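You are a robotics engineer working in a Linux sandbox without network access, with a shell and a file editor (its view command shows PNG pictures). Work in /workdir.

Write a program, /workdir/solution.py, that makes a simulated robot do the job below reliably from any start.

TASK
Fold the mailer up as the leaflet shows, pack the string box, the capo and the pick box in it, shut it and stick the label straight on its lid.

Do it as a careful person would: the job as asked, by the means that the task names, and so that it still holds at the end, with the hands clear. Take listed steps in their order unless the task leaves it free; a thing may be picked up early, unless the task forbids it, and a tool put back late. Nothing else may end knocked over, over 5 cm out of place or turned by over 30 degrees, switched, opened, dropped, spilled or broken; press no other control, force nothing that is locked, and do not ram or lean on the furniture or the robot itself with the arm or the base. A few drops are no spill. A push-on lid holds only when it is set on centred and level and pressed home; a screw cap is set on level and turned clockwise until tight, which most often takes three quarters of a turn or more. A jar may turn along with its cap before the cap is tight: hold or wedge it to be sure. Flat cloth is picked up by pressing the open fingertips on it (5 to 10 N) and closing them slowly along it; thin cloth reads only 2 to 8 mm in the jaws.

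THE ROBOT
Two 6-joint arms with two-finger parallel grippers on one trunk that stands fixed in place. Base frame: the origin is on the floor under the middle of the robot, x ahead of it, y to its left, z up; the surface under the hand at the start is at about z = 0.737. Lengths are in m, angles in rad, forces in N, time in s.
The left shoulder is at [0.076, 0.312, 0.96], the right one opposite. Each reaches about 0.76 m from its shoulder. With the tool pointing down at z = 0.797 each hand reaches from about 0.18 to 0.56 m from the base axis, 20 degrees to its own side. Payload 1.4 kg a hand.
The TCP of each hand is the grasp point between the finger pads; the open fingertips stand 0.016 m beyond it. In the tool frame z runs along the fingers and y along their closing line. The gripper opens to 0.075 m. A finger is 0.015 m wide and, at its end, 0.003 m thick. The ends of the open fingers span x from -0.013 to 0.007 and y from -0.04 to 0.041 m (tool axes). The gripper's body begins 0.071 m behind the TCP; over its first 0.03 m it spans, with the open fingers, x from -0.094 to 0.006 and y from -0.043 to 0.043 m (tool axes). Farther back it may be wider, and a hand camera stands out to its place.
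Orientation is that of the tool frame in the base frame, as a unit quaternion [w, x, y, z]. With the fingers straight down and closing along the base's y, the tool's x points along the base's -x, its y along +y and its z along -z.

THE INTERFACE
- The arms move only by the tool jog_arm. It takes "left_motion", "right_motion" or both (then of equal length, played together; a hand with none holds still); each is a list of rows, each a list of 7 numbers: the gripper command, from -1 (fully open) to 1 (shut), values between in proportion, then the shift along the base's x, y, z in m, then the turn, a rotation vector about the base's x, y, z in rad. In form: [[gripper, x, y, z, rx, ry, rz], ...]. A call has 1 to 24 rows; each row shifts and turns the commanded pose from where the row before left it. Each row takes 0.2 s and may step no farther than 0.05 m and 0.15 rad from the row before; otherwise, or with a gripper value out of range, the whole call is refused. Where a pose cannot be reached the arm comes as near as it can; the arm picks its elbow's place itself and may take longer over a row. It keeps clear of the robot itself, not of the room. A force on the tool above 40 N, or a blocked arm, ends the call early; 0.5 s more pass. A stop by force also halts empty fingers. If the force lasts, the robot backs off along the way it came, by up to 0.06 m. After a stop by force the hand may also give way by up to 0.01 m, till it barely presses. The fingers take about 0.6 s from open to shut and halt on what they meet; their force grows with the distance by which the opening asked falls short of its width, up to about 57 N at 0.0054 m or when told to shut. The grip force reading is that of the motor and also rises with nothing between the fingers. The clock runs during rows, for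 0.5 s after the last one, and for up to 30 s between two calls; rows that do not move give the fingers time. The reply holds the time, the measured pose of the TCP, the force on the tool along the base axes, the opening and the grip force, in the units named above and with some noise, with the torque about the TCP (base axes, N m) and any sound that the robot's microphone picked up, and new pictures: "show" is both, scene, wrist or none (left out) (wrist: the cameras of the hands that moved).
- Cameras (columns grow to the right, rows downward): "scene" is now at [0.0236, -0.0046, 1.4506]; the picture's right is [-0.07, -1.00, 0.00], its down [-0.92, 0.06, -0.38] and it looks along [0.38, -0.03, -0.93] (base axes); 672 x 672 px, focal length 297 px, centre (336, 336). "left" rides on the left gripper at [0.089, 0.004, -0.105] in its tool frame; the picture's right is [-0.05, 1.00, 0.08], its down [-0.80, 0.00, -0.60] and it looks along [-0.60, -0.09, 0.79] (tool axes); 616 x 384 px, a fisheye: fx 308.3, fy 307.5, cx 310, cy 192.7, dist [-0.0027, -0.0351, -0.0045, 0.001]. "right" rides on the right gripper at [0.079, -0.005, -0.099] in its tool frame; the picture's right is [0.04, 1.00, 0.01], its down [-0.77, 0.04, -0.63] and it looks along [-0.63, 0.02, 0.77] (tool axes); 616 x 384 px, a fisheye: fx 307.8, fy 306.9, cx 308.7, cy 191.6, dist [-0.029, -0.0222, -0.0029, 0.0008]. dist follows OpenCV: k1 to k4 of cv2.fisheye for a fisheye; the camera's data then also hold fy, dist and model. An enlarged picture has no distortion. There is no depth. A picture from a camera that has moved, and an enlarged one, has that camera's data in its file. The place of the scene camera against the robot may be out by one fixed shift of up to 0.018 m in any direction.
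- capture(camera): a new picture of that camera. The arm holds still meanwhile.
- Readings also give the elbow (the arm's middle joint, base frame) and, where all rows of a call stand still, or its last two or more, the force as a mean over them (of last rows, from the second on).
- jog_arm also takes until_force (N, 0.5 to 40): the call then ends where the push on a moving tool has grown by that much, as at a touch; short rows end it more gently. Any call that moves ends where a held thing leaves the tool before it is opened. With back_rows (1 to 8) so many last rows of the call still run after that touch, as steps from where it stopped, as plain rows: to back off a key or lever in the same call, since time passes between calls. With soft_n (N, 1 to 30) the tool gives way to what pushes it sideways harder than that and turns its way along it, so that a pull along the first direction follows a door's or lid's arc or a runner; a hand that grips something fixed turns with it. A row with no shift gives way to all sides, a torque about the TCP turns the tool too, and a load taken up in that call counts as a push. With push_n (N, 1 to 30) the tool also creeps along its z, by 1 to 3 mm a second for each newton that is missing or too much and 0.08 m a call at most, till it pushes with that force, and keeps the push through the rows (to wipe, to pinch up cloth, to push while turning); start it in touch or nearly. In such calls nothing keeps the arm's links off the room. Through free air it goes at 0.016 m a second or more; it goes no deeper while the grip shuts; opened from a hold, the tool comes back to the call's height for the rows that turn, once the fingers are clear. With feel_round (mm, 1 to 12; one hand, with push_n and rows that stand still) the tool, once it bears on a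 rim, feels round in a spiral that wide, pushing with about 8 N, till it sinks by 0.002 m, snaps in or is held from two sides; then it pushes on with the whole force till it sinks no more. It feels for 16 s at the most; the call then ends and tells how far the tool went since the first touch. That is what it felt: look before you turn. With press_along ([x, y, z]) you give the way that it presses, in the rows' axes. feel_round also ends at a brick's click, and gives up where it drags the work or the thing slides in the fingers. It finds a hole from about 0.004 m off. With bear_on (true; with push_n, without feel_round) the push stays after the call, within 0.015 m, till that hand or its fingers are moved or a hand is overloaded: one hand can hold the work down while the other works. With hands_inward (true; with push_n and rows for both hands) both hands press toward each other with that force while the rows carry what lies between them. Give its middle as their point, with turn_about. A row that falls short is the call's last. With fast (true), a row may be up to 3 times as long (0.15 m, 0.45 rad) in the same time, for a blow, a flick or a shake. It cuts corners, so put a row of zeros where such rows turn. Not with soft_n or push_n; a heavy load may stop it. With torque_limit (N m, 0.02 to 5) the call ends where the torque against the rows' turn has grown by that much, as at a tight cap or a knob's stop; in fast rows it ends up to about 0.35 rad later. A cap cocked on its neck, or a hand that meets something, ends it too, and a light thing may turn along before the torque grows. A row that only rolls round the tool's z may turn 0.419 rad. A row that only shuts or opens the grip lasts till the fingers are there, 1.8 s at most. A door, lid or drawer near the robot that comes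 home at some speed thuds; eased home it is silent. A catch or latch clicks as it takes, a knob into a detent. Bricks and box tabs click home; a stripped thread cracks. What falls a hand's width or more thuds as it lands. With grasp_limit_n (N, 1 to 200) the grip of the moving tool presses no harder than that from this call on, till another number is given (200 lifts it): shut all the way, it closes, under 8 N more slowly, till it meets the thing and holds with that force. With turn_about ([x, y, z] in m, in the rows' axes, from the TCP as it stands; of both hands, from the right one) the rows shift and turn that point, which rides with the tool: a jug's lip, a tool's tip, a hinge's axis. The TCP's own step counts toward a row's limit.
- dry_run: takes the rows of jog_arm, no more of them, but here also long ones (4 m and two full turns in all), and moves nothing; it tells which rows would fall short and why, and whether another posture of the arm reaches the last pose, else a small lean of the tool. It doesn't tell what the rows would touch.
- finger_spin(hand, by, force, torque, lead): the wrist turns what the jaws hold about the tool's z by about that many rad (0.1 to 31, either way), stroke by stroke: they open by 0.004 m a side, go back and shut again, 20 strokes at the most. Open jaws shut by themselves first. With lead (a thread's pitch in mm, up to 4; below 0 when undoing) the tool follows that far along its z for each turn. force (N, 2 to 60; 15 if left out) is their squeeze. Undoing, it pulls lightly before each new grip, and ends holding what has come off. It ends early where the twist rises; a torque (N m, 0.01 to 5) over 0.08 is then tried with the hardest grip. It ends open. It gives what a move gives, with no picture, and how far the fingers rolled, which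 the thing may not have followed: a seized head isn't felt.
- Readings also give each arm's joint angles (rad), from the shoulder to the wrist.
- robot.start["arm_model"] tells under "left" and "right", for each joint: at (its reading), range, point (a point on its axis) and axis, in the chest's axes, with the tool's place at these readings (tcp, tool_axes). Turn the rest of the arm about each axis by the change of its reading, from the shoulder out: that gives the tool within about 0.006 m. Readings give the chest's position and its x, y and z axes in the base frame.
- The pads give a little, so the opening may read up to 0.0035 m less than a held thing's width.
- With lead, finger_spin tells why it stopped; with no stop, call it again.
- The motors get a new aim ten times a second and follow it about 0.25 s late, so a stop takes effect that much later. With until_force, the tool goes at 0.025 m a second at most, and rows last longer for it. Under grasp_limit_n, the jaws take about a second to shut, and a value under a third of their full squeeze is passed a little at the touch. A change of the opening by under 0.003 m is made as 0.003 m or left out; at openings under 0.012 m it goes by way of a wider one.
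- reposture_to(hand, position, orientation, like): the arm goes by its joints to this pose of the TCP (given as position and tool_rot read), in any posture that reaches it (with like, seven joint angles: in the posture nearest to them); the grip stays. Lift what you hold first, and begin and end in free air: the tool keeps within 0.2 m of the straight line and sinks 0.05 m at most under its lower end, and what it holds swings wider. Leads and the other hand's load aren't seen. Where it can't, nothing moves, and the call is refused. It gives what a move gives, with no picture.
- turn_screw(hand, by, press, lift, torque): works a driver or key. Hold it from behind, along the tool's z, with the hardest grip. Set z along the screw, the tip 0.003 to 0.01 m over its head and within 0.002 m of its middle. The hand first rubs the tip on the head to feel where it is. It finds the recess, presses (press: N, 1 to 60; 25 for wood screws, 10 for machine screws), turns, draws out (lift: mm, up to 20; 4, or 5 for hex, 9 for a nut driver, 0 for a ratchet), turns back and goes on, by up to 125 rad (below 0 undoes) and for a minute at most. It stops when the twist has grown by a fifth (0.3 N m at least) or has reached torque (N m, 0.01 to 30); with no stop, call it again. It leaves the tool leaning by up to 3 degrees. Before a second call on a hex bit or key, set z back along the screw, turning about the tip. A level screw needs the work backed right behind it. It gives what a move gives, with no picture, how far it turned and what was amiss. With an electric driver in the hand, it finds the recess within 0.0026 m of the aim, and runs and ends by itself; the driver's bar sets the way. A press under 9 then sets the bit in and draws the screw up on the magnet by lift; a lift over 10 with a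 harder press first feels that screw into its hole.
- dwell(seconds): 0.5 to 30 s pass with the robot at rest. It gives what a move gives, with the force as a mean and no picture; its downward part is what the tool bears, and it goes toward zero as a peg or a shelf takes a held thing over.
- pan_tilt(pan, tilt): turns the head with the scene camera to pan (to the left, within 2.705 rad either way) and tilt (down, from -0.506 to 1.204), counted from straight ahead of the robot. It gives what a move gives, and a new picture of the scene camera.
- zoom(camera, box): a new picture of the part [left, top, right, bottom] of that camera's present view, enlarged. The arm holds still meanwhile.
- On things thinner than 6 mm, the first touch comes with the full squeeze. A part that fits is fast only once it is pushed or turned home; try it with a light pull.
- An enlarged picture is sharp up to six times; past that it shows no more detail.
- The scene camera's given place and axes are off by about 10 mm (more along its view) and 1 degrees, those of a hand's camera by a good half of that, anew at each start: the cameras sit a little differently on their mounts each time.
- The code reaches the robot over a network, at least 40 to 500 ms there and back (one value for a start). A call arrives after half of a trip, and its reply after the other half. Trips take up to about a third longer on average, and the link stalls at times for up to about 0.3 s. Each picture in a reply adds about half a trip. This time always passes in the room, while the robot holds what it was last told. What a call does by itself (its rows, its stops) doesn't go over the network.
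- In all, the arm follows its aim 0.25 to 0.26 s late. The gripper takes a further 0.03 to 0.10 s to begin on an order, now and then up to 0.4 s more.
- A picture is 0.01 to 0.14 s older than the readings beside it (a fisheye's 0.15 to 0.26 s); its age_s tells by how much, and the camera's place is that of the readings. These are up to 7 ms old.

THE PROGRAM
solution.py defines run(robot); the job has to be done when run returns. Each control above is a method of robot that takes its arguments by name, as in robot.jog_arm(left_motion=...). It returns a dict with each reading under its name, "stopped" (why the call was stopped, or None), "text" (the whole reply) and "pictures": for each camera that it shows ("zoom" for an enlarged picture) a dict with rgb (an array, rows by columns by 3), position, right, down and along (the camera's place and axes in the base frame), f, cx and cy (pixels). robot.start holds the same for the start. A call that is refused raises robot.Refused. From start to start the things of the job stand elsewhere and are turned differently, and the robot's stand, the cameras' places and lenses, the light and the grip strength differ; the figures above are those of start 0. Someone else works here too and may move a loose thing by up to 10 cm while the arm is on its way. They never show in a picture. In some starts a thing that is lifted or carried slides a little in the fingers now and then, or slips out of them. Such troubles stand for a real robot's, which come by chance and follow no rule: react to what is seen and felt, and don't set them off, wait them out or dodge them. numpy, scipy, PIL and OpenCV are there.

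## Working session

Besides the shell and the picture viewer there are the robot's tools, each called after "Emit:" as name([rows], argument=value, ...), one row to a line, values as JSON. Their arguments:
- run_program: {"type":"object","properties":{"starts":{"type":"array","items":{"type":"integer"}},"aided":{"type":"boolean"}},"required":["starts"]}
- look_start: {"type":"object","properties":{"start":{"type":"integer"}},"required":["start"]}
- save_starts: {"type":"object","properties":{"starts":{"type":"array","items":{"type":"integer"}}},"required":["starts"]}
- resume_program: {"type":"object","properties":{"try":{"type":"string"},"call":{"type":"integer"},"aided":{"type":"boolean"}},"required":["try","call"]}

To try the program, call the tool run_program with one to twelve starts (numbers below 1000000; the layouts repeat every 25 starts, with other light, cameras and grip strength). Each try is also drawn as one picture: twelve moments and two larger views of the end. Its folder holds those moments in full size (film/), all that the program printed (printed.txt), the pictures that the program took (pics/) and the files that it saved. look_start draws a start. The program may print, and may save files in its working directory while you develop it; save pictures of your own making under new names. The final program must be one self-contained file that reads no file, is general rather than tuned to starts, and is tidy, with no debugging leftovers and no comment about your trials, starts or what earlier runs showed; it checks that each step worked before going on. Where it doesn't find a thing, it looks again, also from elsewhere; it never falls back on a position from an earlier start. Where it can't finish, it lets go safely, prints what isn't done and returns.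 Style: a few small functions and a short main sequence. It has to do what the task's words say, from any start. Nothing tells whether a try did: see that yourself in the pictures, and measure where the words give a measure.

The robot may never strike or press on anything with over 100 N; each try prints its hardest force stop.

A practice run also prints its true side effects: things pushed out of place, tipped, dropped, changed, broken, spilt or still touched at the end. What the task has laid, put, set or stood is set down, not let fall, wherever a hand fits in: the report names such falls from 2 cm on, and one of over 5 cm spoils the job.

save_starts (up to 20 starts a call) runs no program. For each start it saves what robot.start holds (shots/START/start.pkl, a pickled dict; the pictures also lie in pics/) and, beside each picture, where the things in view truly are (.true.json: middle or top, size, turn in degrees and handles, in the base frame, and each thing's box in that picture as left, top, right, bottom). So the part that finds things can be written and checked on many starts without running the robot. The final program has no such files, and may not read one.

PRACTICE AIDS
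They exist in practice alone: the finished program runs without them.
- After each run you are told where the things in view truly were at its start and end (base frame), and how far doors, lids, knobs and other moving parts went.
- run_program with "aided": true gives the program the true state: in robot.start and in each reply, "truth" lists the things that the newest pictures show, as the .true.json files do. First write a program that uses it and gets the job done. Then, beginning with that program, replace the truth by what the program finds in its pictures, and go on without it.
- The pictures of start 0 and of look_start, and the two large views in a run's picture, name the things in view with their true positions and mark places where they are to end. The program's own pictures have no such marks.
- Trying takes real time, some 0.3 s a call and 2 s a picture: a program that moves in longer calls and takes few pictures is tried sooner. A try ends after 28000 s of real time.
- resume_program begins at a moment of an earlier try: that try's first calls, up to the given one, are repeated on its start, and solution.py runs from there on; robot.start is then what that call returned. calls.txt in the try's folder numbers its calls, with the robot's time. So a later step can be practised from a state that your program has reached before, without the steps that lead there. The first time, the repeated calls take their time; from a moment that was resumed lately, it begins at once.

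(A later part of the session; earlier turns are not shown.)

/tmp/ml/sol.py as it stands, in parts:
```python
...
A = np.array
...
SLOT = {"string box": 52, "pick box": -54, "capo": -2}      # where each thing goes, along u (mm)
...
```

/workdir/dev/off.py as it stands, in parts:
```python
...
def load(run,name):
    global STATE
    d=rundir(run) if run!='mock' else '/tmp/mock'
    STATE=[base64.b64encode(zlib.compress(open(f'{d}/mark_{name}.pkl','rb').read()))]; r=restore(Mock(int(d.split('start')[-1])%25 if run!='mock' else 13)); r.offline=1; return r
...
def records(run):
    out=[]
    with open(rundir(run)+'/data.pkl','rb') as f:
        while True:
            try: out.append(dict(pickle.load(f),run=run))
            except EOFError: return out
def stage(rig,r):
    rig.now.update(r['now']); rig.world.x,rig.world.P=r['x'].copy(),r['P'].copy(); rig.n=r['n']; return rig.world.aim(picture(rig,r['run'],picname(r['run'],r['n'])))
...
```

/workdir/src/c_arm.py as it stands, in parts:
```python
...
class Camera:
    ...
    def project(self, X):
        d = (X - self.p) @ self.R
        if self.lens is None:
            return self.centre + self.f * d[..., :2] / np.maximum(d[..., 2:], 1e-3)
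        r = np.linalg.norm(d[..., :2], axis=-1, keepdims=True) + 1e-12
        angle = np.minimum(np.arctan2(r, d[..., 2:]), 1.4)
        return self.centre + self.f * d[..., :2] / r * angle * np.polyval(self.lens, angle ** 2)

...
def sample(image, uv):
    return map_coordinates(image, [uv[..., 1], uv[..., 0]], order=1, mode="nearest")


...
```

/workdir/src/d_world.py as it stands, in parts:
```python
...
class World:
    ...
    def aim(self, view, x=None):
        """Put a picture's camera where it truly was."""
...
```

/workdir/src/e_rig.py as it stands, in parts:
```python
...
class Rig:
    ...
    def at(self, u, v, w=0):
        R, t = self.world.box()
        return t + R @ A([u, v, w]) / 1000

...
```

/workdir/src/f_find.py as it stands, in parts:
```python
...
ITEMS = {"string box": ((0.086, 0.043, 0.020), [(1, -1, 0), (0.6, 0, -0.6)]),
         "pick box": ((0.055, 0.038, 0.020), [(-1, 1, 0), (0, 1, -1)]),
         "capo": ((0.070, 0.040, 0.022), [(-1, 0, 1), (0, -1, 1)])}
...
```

```bash
cd /workdir && cat src/g_hold.py
```

```text
# ---------------------------------------------------------------- holding and moving the mailer

END = {LEFT: "L", RIGHT: "R"}
PLACES = A(list(product(np.arange(0.33, 0.52, 0.02), np.arange(-0.26, 0.27, 0.02), rad(np.arange(-130, -49, 8)))))
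# Places (x, y, yaw) where the arms best reach the work.
FOR_WALLS, FOR_SIDES, FOR_LID = A([0.455, -0.02, -1.34]), A([0.445, 0, -1.57]), A([0.4, 0, -1.57])


class Hinge(NamedTuple):
    """Places and tool axes about a point of a crease (mm, degrees; at 0 its panel lies along flat)."""
    point: np.ndarray
    axis: np.ndarray
    flat: np.ndarray

    def along(self, angle):
        return rot(self.axis * rad(angle)) @ self.flat

    def at(self, radius, angle, ahead=0.0):
        return self.point + (self.along(angle) * radius + self.along(angle + 90) * ahead) / 1000

    def next(self, radius, angle):
        """The crease at the far edge of this one's panel."""
        return self._replace(point=self.at(radius, angle))

    def tool(self, angle, lean, camera):
        """The hand stands out at this angle, closes across the crease, leans along it and has its camera that way."""
        return frame(-self.along(angle) - self.axis * np.tan(rad(lean)), x=self.axis * camera)

    def pushing(self, length, angle, R, gap, overlap=0, force=0.0):
        """The pose in which one finger's pad, reaching that far over the panel's far edge, holds it at this angle."""
        z, y = R[:, 2], R[:, 1] * np.sign(np.cross(R[:, 1], R[:, 2]) @ self.axis)
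        inward = z / np.linalg.norm(np.cross(z, self.axis)) if z @ self.along(angle + 90) < 0 else -self.along(angle)
        return Pose(self.at(length, angle, -CARD / 2) + inward * overlap / 1000 + y * gap / 2, R, gap, force * self.along(angle + 90))

    def turned(self, pose, angle):
        R = rot(self.axis * rad(angle))
        return pose.carried(R, self.point - R @ self.point)


def crease(rig, name, place):
    """A panel's crease as it lies now, at this u or v of the pattern."""
    parent, (u, v), (a, b), _ = PANELS[name]
    R, t = rig.world.panels()[parent]
    return Hinge(t + R @ A([place if a else u, v if a else place, CARD / 2]) / 1000, R @ [a, b, 0], R @ [-b, a, 0])


def tilted(rig, toward, tilt, camera):
    """Tool axes for a hand that leans by tilt toward a way (u, v), with its camera toward a way (u, v)."""
    return frame(-rig.way(*toward) * np.sin(rad(tilt)) - UP * np.cos(rad(tilt)), x=rig.way(*camera))


def pressing(p, R, force):
    """Touch first and only then bear down, so that nothing slides."""
    return [Pose(p + 0.018 * UP, R), Pose(p - 0.003 * UP, R), Pose(p, R, 0.0, -force * UP)]


def pin_options(rig, spots, force, height=CARD):
    """Ways for a hand to hold the mailer down at one of these spots (dislike, u, v)."""
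    return [(dislike + (tilt / 35) ** 2, Way(hold=pressing(p, R, force)))
            for dislike, u, v in spots for p in [rig.at(u, v, height)] for tilt, R in LEANS]


def side_parts(hand):
    return [name + END[hand] for name in ("outer", "top", "inner", "fear", "bear")]


def wall_grip_options(rig, hand, force):
    """Ways to grip a finished side wall and press it down, with a twist that keeps the mailer's far end on the table too."""
    s, options = SIDE[hand], []
    for place, lean, camera in product((-24, -10), (12, 20, 26), (s, -s)):
        outer = crease(rig, "outer" + END[hand], place)
        grip = Pose(outer.at(18, 90, 3.3), outer.tool(90, s * lean, camera))
        borne = Pose(grip.p, rot(rig.way(0, -s) * force * 0.005) @ grip.R, 0.0, -force * UP)
        options.append((abs(lean - 20) / 8 + (place + 24) / 20 + (camera != s), Way(hold=[grip.back(0.06, gap=0.04), grip.moved(gap=0.04), grip, borne])))
    return options


def take_hold(rig, ways):
    """Follow ways whose last two poses are the touch and the press."""
    rig.exits.update({h: way[-2::-1] for h, way in ways.items()})
    rig.move({h: way[:-2] for h, way in ways.items()}, step=0.02, grasp_limit_n=200)
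    if any(np.linalg.norm(rig.miss(h)) > 0.015 for h in ways):
        raise Trouble("a hand meets something on its way in")
    rig.settle(*ways, within=0.002)
    rig.move({h: way[-2:-1] for h, way in ways.items()}, step=0.008, wait=2)
    rig.move({h: way[-1:] for h, way in ways.items()}, step=0.01)


def draw_back(rig, hand):
    """Ease off and take a hand out of whatever it is in."""
    rig.trim[hand] = np.zeros(3)
    pose = Pose(*rig.pose(hand), min(rig.gap(hand) + 0.015, OPEN))
    options = [(dislike, [pose.back(far).moved(UP * high)])
               for dislike, far, high in ((30, 0, 0.005), (0, 0.06, 0.01), (2, 0.03, 0.04), (4, 0, 0.06), (15, 0.025, 0.005))]
    with suppress(Trouble):
        rig.move({hand: [pose] + options[rig.rate(hand, options, rig.world.card())[0].argmin()][1]}, step=0.012)


def let_go(rig):
    for _ in range(3):
        exits, rig.exits = rig.exits, {}
        with suppress(Trouble):
            if exits:
                rig.move({h: way[:1] for h, way in exits.items()}, step=0.015)
                rig.trim.update({h: np.zeros(3) for h in exits})
                rig.move(exits, step=0.015)
            return rig.park()
        for hand in HANDS:
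            draw_back(rig, hand)
    raise Trouble("the arms do not get clear")


def crowding(rig, places):
    """For each of these places, the cost of the mailer coming near other things or the robot, or its floor near the table's edge."""
    now = rig.world.place()
    middles = places * LEVEL + rig.at(0, 0) * UP
    edges = (rig.world.edges()[0][::3] - rig.at(0, 0)) @ rot(UP * (now - places)) + middles[:, None]
    room = np.minimum(rig.room(edges), edges[..., 0] - 0.12).min(1)
    return short(room, 0.025, 0.006) + short(room, 0.006, 0.0007) + short(-rig.table.distance(middles), 0.09, 0.02)


def next_stop(rig, goal):
    """A place on the way to a goal that takes only a small turn and shift."""
    now = rig.world.place()
    turn = (goal[2] - now[2] + np.pi) % (2 * np.pi) - np.pi
    hops = np.ceil(np.hypot(turn / 0.55, np.linalg.norm((goal - now) * LEVEL) / 0.14))
    if hops < 2:
        return A([*goal[:2], now[2] + turn])
    stops = now + ((goal - now) * LEVEL + UP * turn) / hops + A([(x, y, 0) for x, y in product(np.arange(-0.04, 0.045, 0.01), repeat=2)])
    cost = sum(crowding(rig, places) for places in (stops, (stops + now) / 2, stops + UP * turn / hops / 4))
    return stops[(cost + np.linalg.norm((stops - goal) * LEVEL, axis=1) / 0.03).argmin()]


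def slide_options(rig, hand, motions):
    """Ways for a hand to press on a level panel on its own side and take that along. The fingers creep on card, so they go farther."""
    panels, middles, options = rig.world.panels(), A([turn @ rig.at(0, 0) + shift for turn, shift in motions]), []
    spots = [(0, "lid", 55, 152), (0, "lid", 55, 200)] if rig.world.angle("lid") > 80 else [
        (0, "floor", 55, 0), (0, "outer", 125, 0), (4, "inner", 186, 0), (0, "front", 70, -88), (0, "back", 70, 88), (0, "lid", 40, 150)]
    for (dislike, name, u, v), end in product(spots, HANDS):
        R, t = panels.get(name + END[end]) or panels[name]
        spot = t + R @ flat([(SIDE[end] * u, v)])[0] + UP * CARD / 2000
        track = A([turn @ spot + shift for turn, shift in motions])
        track += 0.5 * (track - track[2]) - 0.25 * (middles - middles[2])
        aside, drag = -SIDE[hand] * (motions[2][0] @ (spot - rig.at(0, 0)))[1], 4 * unit(track[-1] - spot + 1e-9) - 10 * UP
        for tilt, R in LEANS[::2] if abs(R[2, 2]) > 0.99 and aside > 0 else []:
            options.append((dislike + 5 - aside / 0.04 + (tilt / 25) ** 2, Way(
                hold=pressing(track[0], R, 10), draw=[Pose(p, R, 0.0, drag) for p in track[1:]], leave=pressing(track[-1], R, 0)[1::-1])))
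    card, (R, t) = rig.world.card(), motions[-1]
    costs = [rig.rate(hand, [(dislike, way[part]) for dislike, way in options], points)[0]
             for part, points in ((slice(3), card), (slice(-3, None), card @ R.T + t))]
    return [(cost, way) for cost, (_, way) in zip(np.max(costs, 0), options)]


def carry_options(rig, hand, motions):
    """Ways for a hand to take the mailer along by a finished side wall."""
    grips, card = wall_grip_options(rig, hand, 0.5), rig.world.card(side_parts(hand))
    costs = [rig.rate(hand, [(dislike, way.carried(R, t)) for dislike, way in grips], card @ R.T + t)[0] for R, t in motions]
    return [(cost, Way(hold=way, draw=[way[-1].carried(*m) for m in motions[1:]], leave=way.carried(*motions[-1])[-2::-1]))
            for cost, (_, way) in zip(np.max(costs, 0), grips)]


def move_mailer(rig, goal):
    """Take the mailer over the table: by a finished side wall if it is open and has one, else under both hands."""
    world = rig.world
    motions = [motion(world.place(), place) for place in np.linspace(world.place(), goal, 5)]
    if world.angle("outerL") > 80 > world.angle("lid"):
        plans = [{h: (carry_options(rig, h, motions), [-UP])} for h in HANDS if world.angle("outer" + END[h]) > 80]
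        ways = rig.best(min(plans, key=lambda plan: rig.weigh(plan)[0]))
    else:
        ways = rig.best({h: (slide_options(rig, h, motions), [-UP]) for h in HANDS})
    rig.travel({h: way[0] for h, way in ways.items()})
    check_mailer(rig)
    take_hold(rig, {h: way.hold for h, way in ways.items()})
    rig.exits = {}
    rig.move({h: way.draw for h, way in ways.items()}, step=0.008, turn=0.08)
    rig.settle(*ways, within=0.004, most=0.025)
    world.x[world.PLACE], rig.exits = goal, {h: way.leave for h, way in ways.items()}
    let_go(rig)
    look(rig)


def better_place(rig, plan, wish, least):
    """The place for the mailer, if there is one, where the hands' plans cost least and less than this."""
    world, here, goal = rig.world, rig.world.x.copy(), None
    dislikes = place_dislikes(rig, wish)
    order = dislikes.copy()
    for _ in range(30):
        k = order.argmin()
        if order[k] >= least:
            break
        world.x[world.PLACE] = PLACES[k]
        cost = dislikes[k] + rig.weigh(plan(), least=least - dislikes[k])[0]
        least, goal = (cost, PLACES[k]) if cost < least else (least, goal)
        order += 6 * np.exp(-(((PLACES - PLACES[k]) / [0.03, 0.045, 0.2]) ** 2).sum(1))
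        order[k] = np.inf
    world.x = here
    return goal


def make_room(rig, plan, wish):
    """The hands' ways for a step, after moving the mailer if they reach it much better elsewhere."""
    least, ways = rig.weigh(plan())
    for bother in (12, 25, 60):
        goal = better_place(rig, plan, wish, least - bother) if least > bother else None
        if goal is None:
            break
        shift_mailer(rig, goal)
        least, ways = rig.weigh(plan())
    if not ways:
        raise Trouble("there is no room for the arms to do it")
    return ways


def place_dislikes(rig, wish):
    """How much worse than the best each place is: crowded, far from the wished one or with the feeder in the right hand's way."""
    beside = PLACES * LEVEL + rig.at(0, 0) * UP + rot(UP * PLACES) @ [0.17, 0.12, 0.04]
    dislikes = crowding(rig, PLACES) + ((np.abs(PLACES - wish) / [0.03, 0.018, 0.14]) ** [2, 1, 2]).sum(1)
    dislikes += short(rig.obstacles["feeder"].distance(beside), 0.11, 0.025)
    return dislikes - dislikes.min()


def shift_mailer(rig, goal):
    for _ in range(12):
        stop = next_stop(rig, goal)
        move_mailer(rig, stop)
        if np.allclose(np.sin(stop - goal), 0):
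            return
    raise Trouble("the mailer does not turn")


def is_near(seen, thing):
    return seen and np.linalg.norm(seen.middle - thing.middle) < 0.012 and abs(seen.axes[:, 0] @ thing.axes[:, 1]) < 0.15


def make_sure(rig, seen, place):
    """Go on only if a thing is still seen in its place, or was found there again after the arms had hidden it."""
    if not seen and not any(np.linalg.norm(place - doubt) < 0.006 for doubt in rig.doubts):
        rig.doubts.append(place)
        raise Doubt("it is not seen where it was")


def check_mailer(rig):
    """Look past the arms whether the mailer is still in its place."""
    world, before = rig.world, rig.world.x
    world.nudge(rig.close_view(rig.at(0, 50, 30), 0.27), world.SLIDES, (16, 8, 4, 2))
    moved, world.x = np.abs(world.x - before)[world.PLACE], before
    make_sure(rig, (moved < [0.007, 0.007, 0.05]).all(), rig.at(0, 0))


def set_to(rig, wish, hand, plans):
    """Bring a hand to the beginning of its work and let the other one hold the mailer. plans gives (options, card to avoid) for each."""
    world, other = rig.world, OTHER[hand]
    ways = make_room(rig, lambda: {h: (list(options), card) for h, (options, card) in zip((hand, other), plans())}, wish)
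    planned = world.place()
    rig.travel({h: way[0] for h, way in ways.items()})
    check_mailer(rig)
    take_hold(rig, {other: ways[other].carried(*motion(planned, world.place()))})
    world.loosen(0.003, 1)
    world.see(rig.view(hand))
    return ways[hand].carried(*motion(planned, world.place()))


def persist(rig, what, step, is_done, tries=4):
    """Take a step until it is seen to be done. Both are told how often it has been taken before."""
    rig.doubts, failures = [], 0
    while failures < tries and len(rig.doubts) < 12:
        try:
            step(failures)
        except Trouble as trouble:
            print(f"{what}: {trouble}")
            failures -= isinstance(trouble, Doubt)
            for hand in set(HANDS) - set(rig.exits):
                draw_back(rig, hand)
        let_go(rig)
        if is_done(max(failures, 0)):
            return
        failures += 1
    raise Trouble(f"{what} does not work")
```

```bash
cd /workdir && cat dev/dbg.py
```

```text
# ---- development helpers
import pickle,base64,zlib,time,builtins,traceback,io
np.set_printoptions(suppress=True,precision=1,linewidth=170)
RIG=[None]
def MOCK(rig=None): return type((rig or RIG[0]).robot).__name__=='Mock'
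def print(*a,**k):
    r=RIG[0]; a=(getattr(r,'n',0),)+a
    if r is None or MOCK(r): builtins.print(*a,**k)
    else:
        with open('trace.txt','a') as f: builtins.print(*a,file=f,**k)
def wrap(owner,name):
    def deco(f):
        old=getattr(owner,name) if owner else globals()[name]
        def new(*a,**k): return f(old,*a,**k)
        if owner: setattr(owner,name,new)
        else: globals()[name]=new
    return deco
TRUTH={}
@wrap(Rig,'call')
def _(old,self,control,**k):
    RIG[0]=self; self.now.pop('truth',None); r=old(self,control,**k); self.n=getattr(self,'n',0)+1
    if 1:
        t=r.get('truth') or []; TRUTH.update({x['name']:dict(x,n=self.n) for x in (t['things'] if isinstance(t,dict) else t)})
    if control in('jog_arm','dwell'):
        extra=[l for l in r['text'].split('\n') if l and not l.startswith(('t:','left_','right_','chest','head','truth','left joints','right joints','pictures','stops so far'))]
        if r['stopped'] or extra: print('  !',(r['stopped'] or '')[:90],[e[:100] for e in extra if 'stopped' not in e[:12].lower()])
    return r
class PK(pickle.Pickler):
    def persistent_id(s,o):
        if isinstance(o,(Pose,Block)): return (type(o).__name__,tuple(o))
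        if isinstance(o,(Arm,World)): return (type(o).__name__,{k:v for k,v in vars(o).items() if k!='prior'})
        if isinstance(o,View): return ('View',{k:v for k,v in dict(vars(o),rgb=o.rgb.shape,hands=None,marks=None).items() if k not in('cues','clues')})
class UP_(pickle.Unpickler):
    def persistent_load(s,i):
        c=globals()[i[0]]
        if isinstance(i[1],tuple): return c(*i[1])
        o=c.__new__(c); vars(o).update(i[1])
        if c is View: o.rgb=np.zeros(o.rgb,np.uint8)
        return o
def mark(rig,name=None):
    if MOCK(rig) and name is None: return
    d={k:v for k,v in vars(rig).items() if k!='robot'}; d['now']={k:v for k,v in rig.now.items() if k not in('pictures','truth')}; d['TRUTH']=TRUTH
    with open(f'mark_{name or rig.n}.pkl','wb') as f: PK(f).dump(d)
def restore(robot):
    d=min((UP_(io.BytesIO(zlib.decompress(base64.b64decode(s)))).load() for s in STATE),key=lambda d:abs(d['now']['t']-robot.start['t'])+100*sum(np.abs(A(d['now'][h+'_joint angles'])-robot.start[h+'_joint angles']).sum() for h in HANDS)); TRUTH.update(d.pop('TRUTH'))
    for a in d['arms'].values(): a.straight=.2403; a.range[2,0]=.44
    if type(robot).__name__=="Mock": robot.resume(d)
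    rig=RIG[0]=Rig.__new__(Rig); rig.robot=robot; vars(rig).update(d); rig.now.update(robot.start); rig.world.arms=rig.arms; rig.world.locked={k:rig.world.angle(k)+(k in('front','back') and isinstance(rig.world.locked,list)) for k in rig.world.locked}
    if MOCK(rig) and 'rundir' not in globals(): mock_vision(rig)
    return rig
SHORT={'front wall':'front','back wall':'back','lid':'lid','tuck flap':'tuck'}
for s_,k_ in(('right','R'),('left','L')):
    for a_,b_ in(('front ear','fear'),('back ear','bear'),('outer wall','outer'),('wall top','top'),('inner wall','inner'),('lid wing','wing')): SHORT[s_+' '+a_]=b_+k_
def angles(): return {SHORT[n[7:]]:t['now'] for n,t in TRUTH.items() if n.startswith('mailer') and 'now' in t and t.get('n',0)>=RIG[0].n-1}
LAST={}
def box_error(rig):
    m=TRUTH.get('mailer')
    if not m: return ''
    e=rig.world.place()-[*m['centre'][:2],rad(m['yaw'])]; e=A([e[0]*1000,e[1]*1000,(np.degrees(e[2])+180)%360-180])
    return 'err %s'%e.round().astype(int)+(' TILT %s'%m['tilt'] if m['tilt']>1 else '')
def tell(rig,tag='',est=True):
    a=angles(); ch={k:v for k,v in sorted(a.items()) if abs(v-LAST.get(k,0))>1.5 or est and abs(v-rig.world.angle(k))>6}; LAST.update(ch); p=rig.world.place()
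    print(' ',tag,'(%.3f %.3f %.0f)'%(p[0],p[1],np.degrees(p[2])),box_error(rig),' '.join(f'{k}={v:.0f}'+(f'~{rig.world.angle(k):.0f}' if est and abs(v-rig.world.angle(k))>2 else '') for k,v in ch.items()))
def overlay(rig,view,name):
    im=view.rgb.copy(); uv,good=view.marks
    for q,g in zip(uv,good): cv2.circle(im,(int(round(q[0])),int(round(q[1]))),1,(0,255,0) if g else (255,0,0),-1)
    cv2.imwrite(f'ov_{rig.n:03d}_{name}.jpg',im[...,::-1])
def peek(rig,u=0,v=20,w=30,half=.2,tag='peek'):
    if not MOCK(rig): rig.close_view(rig.at(u,v,w),half); tell(rig,tag,False)
def show(rig,h,tag=''):
    R=rig.world.box()[0]
    print(tag,h[0],'at',rig.local(rig.pose(h)[0]).round().astype(int),'e',((rig.goal[h].p-rig.pose(h)[0])@R*1000).round().astype(int),'F',(A(rig.now[h+'_wrist_force'])@R).round().astype(int),'trim',(rig.trim[h]@R*1000).round().astype(int),'gap %.1f'%(rig.gap(h)*1000))
def describe(rig,P):
    R=rig.world.box()[0].T@P.R; b=-R[:,2]
    return f"{rig.local(P.p).round().astype(int)} t{np.degrees(np.arccos(min(b[2],1))):.0f}@{np.degrees(np.arctan2(b[1],b[0])):.0f} c@{np.degrees(np.arctan2(R[1,0],R[0,0])):.0f}"
def why(rig,h,options,card=None,n=2):
    card=rig.world.card() if card is None else card
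    cost,balls=rig.rate(h,options,card,False); arm=rig.arms[h]
    sl=[arm.slack(arm.inverse(A([p.p for p in o[1]]),A([p.R for p in o[1]]))).min() for o in options]
    for i in np.lexsort((-A(sl),cost))[:n]:
        way=options[i][1]; q=arm.inverse(A([p.p for p in way]),A([p.R for p in way])); S=np.minimum(q-arm.range[:,0],arm.range[:,1]-q); c=balls[i,:,0]
        def at(M): k=np.unravel_index(M.argmin(),M.shape); return '%.0f@%d/%d'%(M.min()*1000,*k)
        s='table '+at((c[...,2]-RADII-rig.at(0,0)[2])+(np.arange(len(RADII))<2))
        for name,b in rig.obstacles.items():
            D=b.distance(c)-RADII
            if D.min()<.02: s+=f' {name} '+at(D)
        print('   why',h[0],i,'cost %.1f d%.1f'%(cost[i],options[i][0]),'slack',at(S),s,'card',at(cKDTree(card).query(c)[0]-RADII+(np.arange(len(RADII))<2)),'|',describe(rig,way[len(way)//2]))
COST=[0]
@wrap(Rig,'weigh')
def _(old,self,plans,tips=0.0,least=np.inf):
    r=old(self,plans,tips,least)
    if least==np.inf: COST[:]=r[0],plans
    return r
def explain(rig,plans,ways):
    for h,(o,c) in plans.items(): why(rig,h,[x for x in o if x[1] is ways[h]] if ways else o,c)
@wrap(Rig,'best')
def _(old,self,plans,tips=0.0):
    try: w=old(self,plans,tips)
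    except Trouble: print('  no plan','travel' if tips else ''); explain(self,plans,None); raise
    if not tips or COST[0]>25: print('  best %.0f'%COST[0],'travel' if tips else ' | '.join(h[0]+describe(self,w[h][0]) for h in w))
    if COST[0]>25: explain(self,plans,w)
    return w
@wrap(None,'make_room')
def _(old,rig,plans,wish):
    t=time.process_time(); last=[]
    def plan():
        p=plans(); last.append((rig.world.place().copy(),p)); return p
    try: w=old(rig,plan,wish)
    except Trouble: print('  no room'); explain(rig,plans(),None); raise
    plans=[p for pl,p in last if np.allclose(pl,rig.world.place())][-1]; now={h:([(0,w[h])],plans[h][1]) for h in plans}
    c=rig.weigh(now)[0]
    print('  plan %.0f %.0fs'%(c,time.process_time()-t),' | '.join(h[0]+describe(rig,w[h][0]) for h in plans))
    if c>15: explain(rig,now,None)
    return w
@wrap(None,'move_mailer')
def _(old,rig,goal):
    print('  MOVE to (%.3f %.3f %.0f)'%(*goal[:2],np.degrees(goal[2])),'crowd',crowding(rig,np.linspace(rig.world.place(),goal,5))); old(rig,goal)
@wrap(World,'see')
def _(old,self,view,*a,**k):
    rig=RIG[0]
    if rig is not None and MOCK(rig) and not hasattr(rig,'offline'): return True
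    p=self.place(); x0=self.x.copy(),self.P.copy(); r=old(self,view,*a,**k); d=self.place()-p
    if rig is not None and not MOCK(rig) and not LOOKING and rig.stage!='finding the things': record(rig,view.name,x0,None)
    if rig is None or MOCK(rig): return r
    overlay(rig,view,view.name[0])
    if not r or view.share<.7 or np.linalg.norm(d[:2])>.0025 or abs(d[2])>.02: print('   see',view.name,'%.2f'%view.share,'n',len(view.marks[0]),(d*[1000,1000,57.3]).round(1),box_error(rig))
    return r
@wrap(None,'look')
def _(old,rig,*a):
    if MOCK(rig) and not hasattr(rig,'offline'): return
    x0=rig.world.x.copy(),rig.world.P.copy(); LOOKING.append(rig.n+1)
    try: old(rig,*a)
    finally:
        n=LOOKING.pop(); tell(rig,'look')
        if not MOCK(rig): record(rig,'zoom',x0,[{k:list(v) for k,v in c.items()} for c in a],n)
LOOKING=[]; CHEAT=False
def record(rig,name,x0,searches,n=None):
    with open('data.pkl','ab') as f: pickle.dump(dict(n=n or rig.n,name=name,x=x0[0],P=x0[1],searches=searches,stage=rig.stage,now={k:v for k,v in rig.now.items() if k not in('pictures','truth','text')},angles=angles(),box=TRUTH.get('mailer'),after=rig.world.x.copy(),locked=dict(rig.world.locked)),f)
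FMAX={h:0 for h in HANDS}
@wrap(Rig,'move')
def _(old,self,ways,*a,**k):
    old(self,ways,*a,**k)
    for h in HANDS: FMAX[h]=max(FMAX[h],np.linalg.norm(self.now[h+'_wrist_force']))
    if k.get('wait',0)>=10 and not MOCK(self) and TRUTH: tell(self,' peak',False)
@wrap(None,'let_go')
def _(old,rig):
    if not MOCK(rig) and TRUTH: tell(rig,' done F%.0f/%.0f'%tuple(FMAX.values()),False)
    FMAX.update({h:0 for h in HANDS}); old(rig)
@wrap(None,'persist')
def _(old,rig,what,step,*a):
    def st(n):
        mark(rig); print('-',what,n,'t=%.0f'%rig.now['t']); step(n)
    return old(rig,what,st,*a)
@wrap(None,'locate')
def _(old,rig,name,near):
    if MOCK(rig) and not hasattr(rig,'offline'): rig.park(); return rig.obstacles[name]
    b=old(rig,name,near); t=TRUTH.get(name)
    if t:
        e=(b.middle-t['centre'])*1000; dy=(np.degrees(np.arctan2(b.axes[1,0],b.axes[0,0]))-t['yaw']-90*(name=='label')+90)%180-90
        if np.linalg.norm(e)>4 or abs(dy)>2.5 or t['tilt']>2: print('  locate',name,'err',e,'%.1f'%dy,'tilt',t['tilt'])
    return b
_pose,_gap,_heard=Rig.pose,Rig.gap,Rig.heard
Rig.pose=lambda s,h: (s.goal[h].p.copy(),s.goal[h].R) if MOCK(s) else _pose(s,h)
Rig.gap=lambda s,h: max(s.goal[h].gap,.04 if s.stage.startswith('pack') else .0022) if MOCK(s) else _gap(s,h)
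Rig.heard=lambda s,n: 1 if MOCK(s) else _heard(s,n)
def true_block(t,turn=0): return Block(A(t['centre']),rot(UP*rad((t['yaw']+turn+90)%180-90)),A(t['size'])[[1,0,2] if turn else [0,1,2]]/2)
def mock_vision(rig):
    global find_item,find_label
    seen=[]; find_label=lambda view,*a: (seen.append(1) if view.name!="scene" else None) or (rig.obstacles["label"] if seen else None)
    find_item=lambda name,*a: rig.obstacles[name]; World.search=lambda *a: 0
def mock_bearings(rig):
    T={t['name']:t for t in rig.robot.start['truth']}; m=T['mailer']; w=rig.world; rig.turn_head(0,1.15)
    w.x[w.BOX]=[*m['centre'][:2],m['centre'][2]-.0014,0,0,rad(m['yaw'])]; w.reset(slice(None),w.x,0); middle=rig.at(0,0)
    for n in ITEMS: rig.obstacles[n]=true_block(T[n])
    note_label(rig,true_block(T['label'],90))
    rig.obstacles['tray']=true_block(T['spares tray']) if 'spares tray' in T else Block(rig.obstacles['capo'].middle*LEVEL+middle*UP,frame(UP,x=rig.obstacles['pick box'].middle-rig.obstacles['string box'].middle),A([.143,.085,.005]))
    view=rig.head; yaws=np.arcsin(rig.obstacles['label'].axes[1,0])+rad(np.arange(-6,7,1.5))
    rig.table=find_border(view,-brownness(view.rgb),.8,middle-[.17,0,0],(.11,.01),yaws)
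    rig.obstacles["leaflet"]=find_border(view,whiteness(view.rgb),.36,rig.table.middle,(.04,.08),yaws)
    mock_vision(rig)
    rig.park()
def drive(robot,last=None,first=None):
    rig=RIG[0]=restore(robot) if STATE else Rig(robot); todo=list(steps()); names=[n for n,_ in todo]
    todo=todo[names.index(first or getattr(rig,'stage',names[0])):]; t0=time.time(); ok='ok'
    try:
        for name,step in todo:
            rig.stage=name; rig.n=getattr(rig,'n',0); mark(rig)
            (mock_bearings if MOCK(rig) and step is get_bearings else step)(rig)
            if step is get_bearings: tell(rig,'bearings'); print('  table',(rig.table.middle-rig.table.axes[:,0]*.5)*1000,'leaflet',(rig.obstacles['leaflet'].middle-rig.obstacles['leaflet'].axes[:,0]*.5)*1000)
            if MOCK(rig): mark(rig,name.replace(' ','_'))
            if last and last in name: break
    except Exception as e:
        ok='FAILED '+name+': '+repr(e); print('ERROR',ok,[(f.name,f.lineno) for f in traceback.extract_tb(e.__traceback__) if f.name not in('new','_','st')][1:])
    if not MOCK(rig): mark(rig)
    print('END',ok,'t=%.0f real %.0f cpu %.0f'%(rig.now['t'],time.time()-t0,time.process_time()))
    return rig
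@wrap(None,'prise')
def _(old,rig,hand,way):
    old(rig,hand,way)
    if not MOCK(rig): tell(rig,' prised',False)
@wrap(None,'pinch')
def _(old,rig,hand,*a):
    try: old(rig,hand,*a)
    except Trouble:
        show(rig,hand); rig.view(hand); tell(rig,' nopinch',False); raise
@wrap(None,'press_label')
def _(old,rig):
    def rep():
        if MOCK(rig): return
        v=rig.close_view(rig.at(0,0),.16); b=find_label(v,rig.at(0,0,LID_TOP)-UP*LABEL_HEIGHT,.13); t=TRUTH.get('label'); m=TRUTH.get('mailer')
        print('  label seen',b and (rig.local(b.middle),np.degrees(np.arcsin(b.axes[:,0]@rig.way(1,0))).round(1)),'true',t and ((A(t['centre'])-m['centre'])@rot(UP*rad(m['yaw']))*1000,round(t['yaw']-m['yaw'],1)))
    rep(); old(rig); rep()
def lidstate(rig,tag=''):
    a=angles(); print('   ',tag,' '.join(f'{k}={a[k]:.0f}' for k in('front','back','lid','tuck','wingL','wingR') if k in a),box_error(rig))
def watching(*names):
    def _w(self,hand,drift):
        a=angles(); show(self,hand,' '.join(f'{k}={a[k]:.0f}' for k in names if k in a))
    Rig.watch=_w
@wrap(None,'better_place')
def _(old,rig,plan,wish,least):
    c=COST[0]; g=old(rig,plan,wish,least)
    if g is not None: print('  here %.0f'%c,'-> goal (%.2f %.2f %.0f)'%(*g[:2],np.degrees(g[2])),'dislike %.0f'%place_dislikes(rig,wish)[np.abs(PLACES-g).sum(1).argmin()])
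    return g
@wrap(Rig,'call')
def _(old,self,control,**k):
    r=old(self,control,**k)
    if not MOCK(self):
        fs=[f.name+':%d'%f.lineno for f in traceback.extract_stack() if f.name not in('new','_','st','call','move','push','<lambda>')]
        with open('log.pkl','ab') as f: pickle.dump(dict(n=self.n,control=control,by=fs[-2:],now={k:v for k,v in r.items() if k!='pictures'},goal={h:tuple(g) for h,g in self.goal.items()},trim=dict(self.trim),pose={h:self.world.true_pose(h,self.joints(h),*read_pose(r,h)) for h in HANDS},x=self.world.x.copy()),f)
    return r
```

```bash
cd /workdir && for r in 101_start16 102_start13 102_start16 102_start3 102_start9; do echo $r; grep -E "packing|shutting|END" runs/$r/trace.txt | cut -c1-110; done
```

```text
101_start16
662 - packing the string box 0 t=1259
689 - packing the pick box 0 t=1302
692 packing the pick box: it is not seen where it was
697 - packing the pick box 0 t=1316
710 packing the pick box: it is not seen where it was
717 - packing the pick box 0 t=1352
720 packing the pick box: it is not seen where it was
725 - packing the pick box 0 t=1365
737 packing the pick box: it is not seen where it was
744 - packing the pick box 0 t=1401
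747 packing the pick box: it is not seen where it was
752 - packing the pick box 0 t=1415
764 packing the pick box: it is not seen where it was
771 - packing the pick box 0 t=1450
774 packing the pick box: it is not seen where it was
779 - packing the pick box 0 t=1464
792 packing the pick box: it is not seen where it was
799 - packing the pick box 0 t=1501
802 packing the pick box: it is not seen where it was
807 - packing the pick box 0 t=1515
820 packing the pick box: it is not seen where it was
827 - packing the pick box 0 t=1553
830 packing the pick box: it is not seen where it was
835 - packing the pick box 0 t=1567
859 - packing the capo 0 t=1600
862 packing the capo: it is not seen where it was
867 - packing the capo 0 t=1613
867 packing the capo: the arms have no room for a move
872 - packing the capo 1 t=1621
872 packing the capo: the arms have no room for a move
877 - packing the capo 2 t=1628
877 packing the capo: the arms have no room for a move
882 - packing the capo 3 t=1636
882 packing the capo: the arms have no room for a move
887 - packing the capo 4 t=1643
887 packing the capo: the arms have no room for a move
892 ERROR FAILED packing the capo: Trouble('packing the capo does not work') [('pack', 1707), ('persist', 1339
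892 END FAILED packing the capo: Trouble('packing the capo does not work') t=1650 real 2286 cpu 185
102_start13
523 - packing the string box 0 t=1004
542 - packing the pick box 0 t=1039
560 - packing the capo 0 t=1073
701 - shutting the lid 0 t=1347
767 ERROR FAILED shutting the lid: Trouble('the mailer is not to be made out') [('shut_lid', 1897), ('persist'
767 END FAILED shutting the lid: Trouble('the mailer is not to be made out') t=1429 real 2180 cpu 86
102_start16
517 - packing the string box 0 t=934
530 packing the string box: it is not seen where it was
535 - packing the string box 0 t=970
577 ERROR FAILED packing the string box: Trouble('the string box is not to be seen') [('pack', 1787), ('persis
577 END FAILED packing the string box: Trouble('the string box is not to be seen') t=1015 real 1548 cpu 71
102_start3
488 - packing the string box 0 t=846
507 - packing the pick box 0 t=876
521 packing the pick box: it is not in the fingers
527 - packing the pick box 1 t=909
546 - packing the capo 0 t=936
690 - shutting the lid 0 t=1183
736 - shutting the lid 1 t=1248
778 ERROR FAILED shutting the lid: Trouble('shutting the lid does not work') [('shut_lid', 1897), ('persist', 
778 END FAILED shutting the lid: Trouble('shutting the lid does not work') t=1302 real 2028 cpu 72
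102_start9
592 - packing the string box 0 t=1154
618 - packing the pick box 0 t=1199
653 packing the pick box: it is not seen where it was
658 - packing the pick box 0 t=1272
685 - packing the capo 0 t=1318
823 END FAILED folding the lid's flaps: Trouble('the mailer is not to be made out') t=1593 real 2367 cpu 85
```

```bash
cd /workdir && cat > /tmp/t1.py <<'E'
exec(open('/workdir/dev/off.py').read())
print=builtins.print
for run in '101_start16 102_start13 102_start16 102_start3 102_start9 109_start16'.split():
    rig=load(run,0); seen=set()
    R=[r for r in records(run) if r['searches'] is not None and (r['stage'].startswith('pack') or 'flaps' in r['stage'])]
    if run.endswith('16') and run[:3]!='101': R.append(dict(R[-1],n={'102':554,'109':490}[run[:3]]))
    for r in R[:12] if run[:3]!='101' else R[:2]+R[-1:]:
        try: v=stage(rig,r)
        except Exception as e: print('x',r['n'],e); continue
        rig.world.x=r['after']; v=rig.world.aim(v); s=''
        for name in SLOT:
            c=(np.log(v.rgb+8.)@A(ITEMS[name][1]).T).min(2)
            t=sample(c,v.project(A([rig.at(SLOT[name]+u,vv,22) for u in range(-30,31) for vv in range(-25,56,2)])))
            s+=f'{name[:4]} %5.2f %5.2f %5.2f %5.2f | '%tuple(np.percentile(t,[20,80,90,95]))
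        c=(np.log(v.rgb+8.)@A(ITEMS['string box'][1]).T).min(2)
        print(run,r['n'],r['stage'][8:20].ljust(12),s,'lid %.2f'%np.median(sample(c,v.project(A([rig.at(u,100,57) for u in range(-60,61,3)])))))
E
python3 /tmp/t1.py
```

```text
Traceback (most recent call last):
  File "/tmp/t1.py", line 4, in <module>
    rig=load(run,0); seen=set()
  File "<string>", line 11, in load
  File "all", line 2185, in restore
AttributeError: 'World' object has no attribute 'locked'
```

```bash
cd /workdir && sed -i "s/rig=load(run,0)/rig=load(run if run[:3]!='101' else '102_start16',0)/" /tmp/t1.py && python3 /tmp/t1.py
```

```text
101_start16 662 the string b stri  0.34  0.42  0.43  0.43 | pick -0.42 -0.34 -0.32 -0.30 | capo -0.75 -0.57 -0.53 -0.51 |  lid 0.30
101_start16 686 the string b stri  0.25  0.71  0.78  0.81 | pick -0.42 -0.34 -0.32 -0.31 | capo -0.75 -0.57 -0.54 -0.52 |  lid 0.31
101_start16 892 the capo     stri  0.25  0.70  0.78  0.80 | pick -0.35  0.27  0.37  0.42 | capo -0.76 -0.56 -0.53 -0.51 |  lid 0.28
102_start13 523 the string b stri  0.25  0.35  0.35  0.36 | pick -0.33 -0.26 -0.23 -0.21 | capo -0.74 -0.54 -0.50 -0.47 |  lid 0.19
102_start13 540 the string b stri  0.07  0.43  0.45  0.48 | pick -0.33 -0.26 -0.23 -0.21 | capo -0.77 -0.55 -0.50 -0.47 |  lid 0.19
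102_start13 542 the pick box stri  0.07  0.43  0.45  0.48 | pick -0.33 -0.26 -0.23 -0.21 | capo -0.77 -0.55 -0.50 -0.47 |  lid 0.19
102_start13 558 the pick box stri  0.07  0.42  0.45  0.48 | pick -0.31  0.20  0.30  0.39 | capo -0.77 -0.54 -0.48 -0.46 |  lid 0.19
102_start13 560 the capo     stri  0.07  0.42  0.45  0.48 | pick -0.32  0.20  0.30  0.38 | capo -0.77 -0.54 -0.48 -0.46 |  lid 0.19
102_start13 578 the capo     stri  0.07  0.43  0.46  0.49 | pick -0.33  0.20  0.30  0.38 | capo -0.70  0.20  0.34  0.39 |  lid 0.19
102_start13 591 the lid's fl stri  0.05  0.43  0.46  0.49 | pick -0.33  0.19  0.30  0.38 | capo -0.74  0.19  0.32  0.38 |  lid 0.18
102_start13 606 the lid's fl stri  0.06  0.43  0.46  0.49 | pick -0.34  0.18  0.30  0.38 | capo -0.76  0.19  0.31  0.38 |  lid 0.18
102_start13 623 the lid's fl stri  0.05  0.43  0.47  0.49 | pick -0.34  0.18  0.30  0.38 | capo -0.76  0.19  0.31  0.38 |  lid 0.18
102_start13 641 the lid's fl stri  0.05  0.42  0.46  0.48 | pick -0.32  0.27  0.40  0.44 | capo -0.66  0.30  0.38  0.42 |  lid 0.18
102_start13 654 the lid's fl stri  0.05  0.45  0.49  0.52 | pick -0.33  0.29  0.41  0.45 | capo -0.75  0.26  0.33  0.38 |  lid 0.19
102_start13 669 the lid's fl stri  0.03  0.41  0.45  0.47 | pick -0.32  0.29  0.42  0.46 | capo -0.66  0.25  0.32  0.37 |  lid 0.19
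102_start16 517 the string b stri  0.34  0.44  0.44  0.45 | pick -0.42 -0.33 -0.31 -0.30 | capo -0.76 -0.56 -0.52 -0.51 |  lid 0.30
102_start16 535 the string b stri  0.34  0.43  0.44  0.44 | pick -0.41 -0.33 -0.31 -0.30 | capo -0.76 -0.56 -0.52 -0.51 |  lid 0.30
102_start16 554 the string b stri  0.25  0.70  0.78  0.80 | pick -0.42 -0.34 -0.33 -0.32 | capo -0.78 -0.59 -0.57 -0.56 |  lid 0.30
102_start3 488 the string b stri  0.18  0.23  0.24  0.24 | pick -0.18 -0.16 -0.14 -0.13 | capo -0.68 -0.50 -0.43 -0.41 |  lid 0.12
102_start3 505 the string b stri  0.13  0.49  0.57  0.60 | pick -0.18 -0.16 -0.14 -0.13 | capo -0.70 -0.50 -0.43 -0.41 |  lid 0.12
102_start3 507 the pick box stri  0.13  0.49  0.57  0.60 | pick -0.18 -0.16 -0.14 -0.13 | capo -0.70 -0.50 -0.43 -0.41 |  lid 0.12
102_start3 527 the pick box stri  0.13  0.49  0.57  0.60 | pick -0.18 -0.16 -0.14 -0.12 | capo -0.70 -0.50 -0.43 -0.41 |  lid 0.12
102_start3 544 the pick box stri  0.13  0.49  0.57  0.60 | pick -0.18  0.26  0.35  0.41 | capo -0.69 -0.47 -0.41 -0.39 |  lid 0.12
102_start3 546 the capo     stri  0.13  0.49  0.57  0.60 | pick -0.18  0.27  0.36  0.41 | capo -0.69 -0.48 -0.41 -0.39 |  lid 0.12
102_start3 564 the capo     stri  0.11  0.50  0.57  0.60 | pick -0.19  0.27  0.35  0.40 | capo -0.58  0.30  0.42  0.45 |  lid 0.12
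102_start3 579 the lid's fl stri  0.10  0.50  0.57  0.60 | pick -0.19  0.23  0.37  0.42 | capo -0.59  0.33  0.43  0.49 |  lid 0.11
102_start3 590 the lid's fl stri  0.11  0.51  0.58  0.60 | pick -0.18  0.27  0.40  0.46 | capo -0.54  0.34  0.45  0.49 |  lid 0.11
102_start3 609 the lid's fl stri  0.11  0.51  0.58  0.61 | pick -0.19  0.26  0.39  0.45 | capo -0.56  0.34  0.46  0.51 |  lid 0.11
102_start3 627 the lid's fl stri  0.08  0.52  0.57  0.60 | pick -0.19  0.21  0.36  0.40 | capo -0.62  0.33  0.46  0.50 |  lid 0.11
102_start3 642 the lid's fl stri  0.09  0.51  0.56  0.59 | pick -0.20  0.22  0.33  0.39 | capo -0.55  0.31  0.42  0.47 |  lid 0.11
102_start9 592 the string b stri  0.24  0.29  0.30  0.31 | pick -0.28 -0.24 -0.22 -0.21 | capo -0.71 -0.58 -0.54 -0.51 |  lid 0.20
102_start9 616 the string b stri  0.12  0.63  0.66  0.68 | pick -0.28 -0.24 -0.22 -0.21 | capo -0.73 -0.59 -0.54 -0.50 |  lid 0.20
102_start9 618 the pick box stri  0.11  0.63  0.66  0.68 | pick -0.28 -0.24 -0.22 -0.21 | capo -0.73 -0.59 -0.53 -0.50 |  lid 0.21
102_start9 632 the pick box stri  0.08  0.62  0.65  0.68 | pick -0.28 -0.23 -0.21 -0.20 | capo -0.71 -0.57 -0.52 -0.48 |  lid 0.20
102_start9 650 the pick box stri  0.07  0.60  0.64  0.67 | pick -0.27 -0.23 -0.22 -0.20 | capo -0.72 -0.56 -0.53 -0.49 |  lid 0.20
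102_start9 658 the pick box stri  0.07  0.60  0.64  0.67 | pick -0.27 -0.23 -0.22 -0.20 | capo -0.72 -0.56 -0.53 -0.49 |  lid 0.19
102_start9 683 the pick box stri  0.07  0.61  0.64  0.67 | pick -0.26  0.36  0.55  0.64 | capo -0.72 -0.56 -0.53 -0.49 |  lid 0.19
102_start9 685 the capo     stri  0.07  0.60  0.64  0.67 | pick -0.26  0.36  0.55  0.64 | capo -0.72 -0.56 -0.53 -0.49 |  lid 0.20
102_start9 710 the capo     stri  0.07  0.60  0.64  0.67 | pick -0.28  0.38  0.55  0.64 | capo -0.81  0.30  0.36  0.39 |  lid 0.20
102_start9 721 the lid's fl stri  0.08  0.63  0.66  0.68 | pick -0.28  0.32  0.55  0.63 | capo -0.74  0.25  0.33  0.36 |  lid 0.20
102_start9 732 the lid's fl stri  0.11  0.64  0.67  0.69 | pick -0.28  0.30  0.50  0.58 | capo -0.75  0.24  0.33  0.36 |  lid 0.20
102_start9 751 the lid's fl stri  0.11  0.64  0.67  0.69 | pick -0.28  0.29  0.50  0.59 | capo -0.75  0.24  0.32  0.35 |  lid 0.20
109_start16 470 the string b stri  0.34  0.42  0.43  0.43 | pick -0.41 -0.33 -0.31 -0.30 | capo -0.75 -0.56 -0.52 -0.51 |  lid 0.30
109_start16 490 the string b stri  0.26  0.69  0.77  0.80 | pick -0.41 -0.33 -0.31 -0.30 | capo -0.76 -0.56 -0.52 -0.51 |  lid 0.30
```

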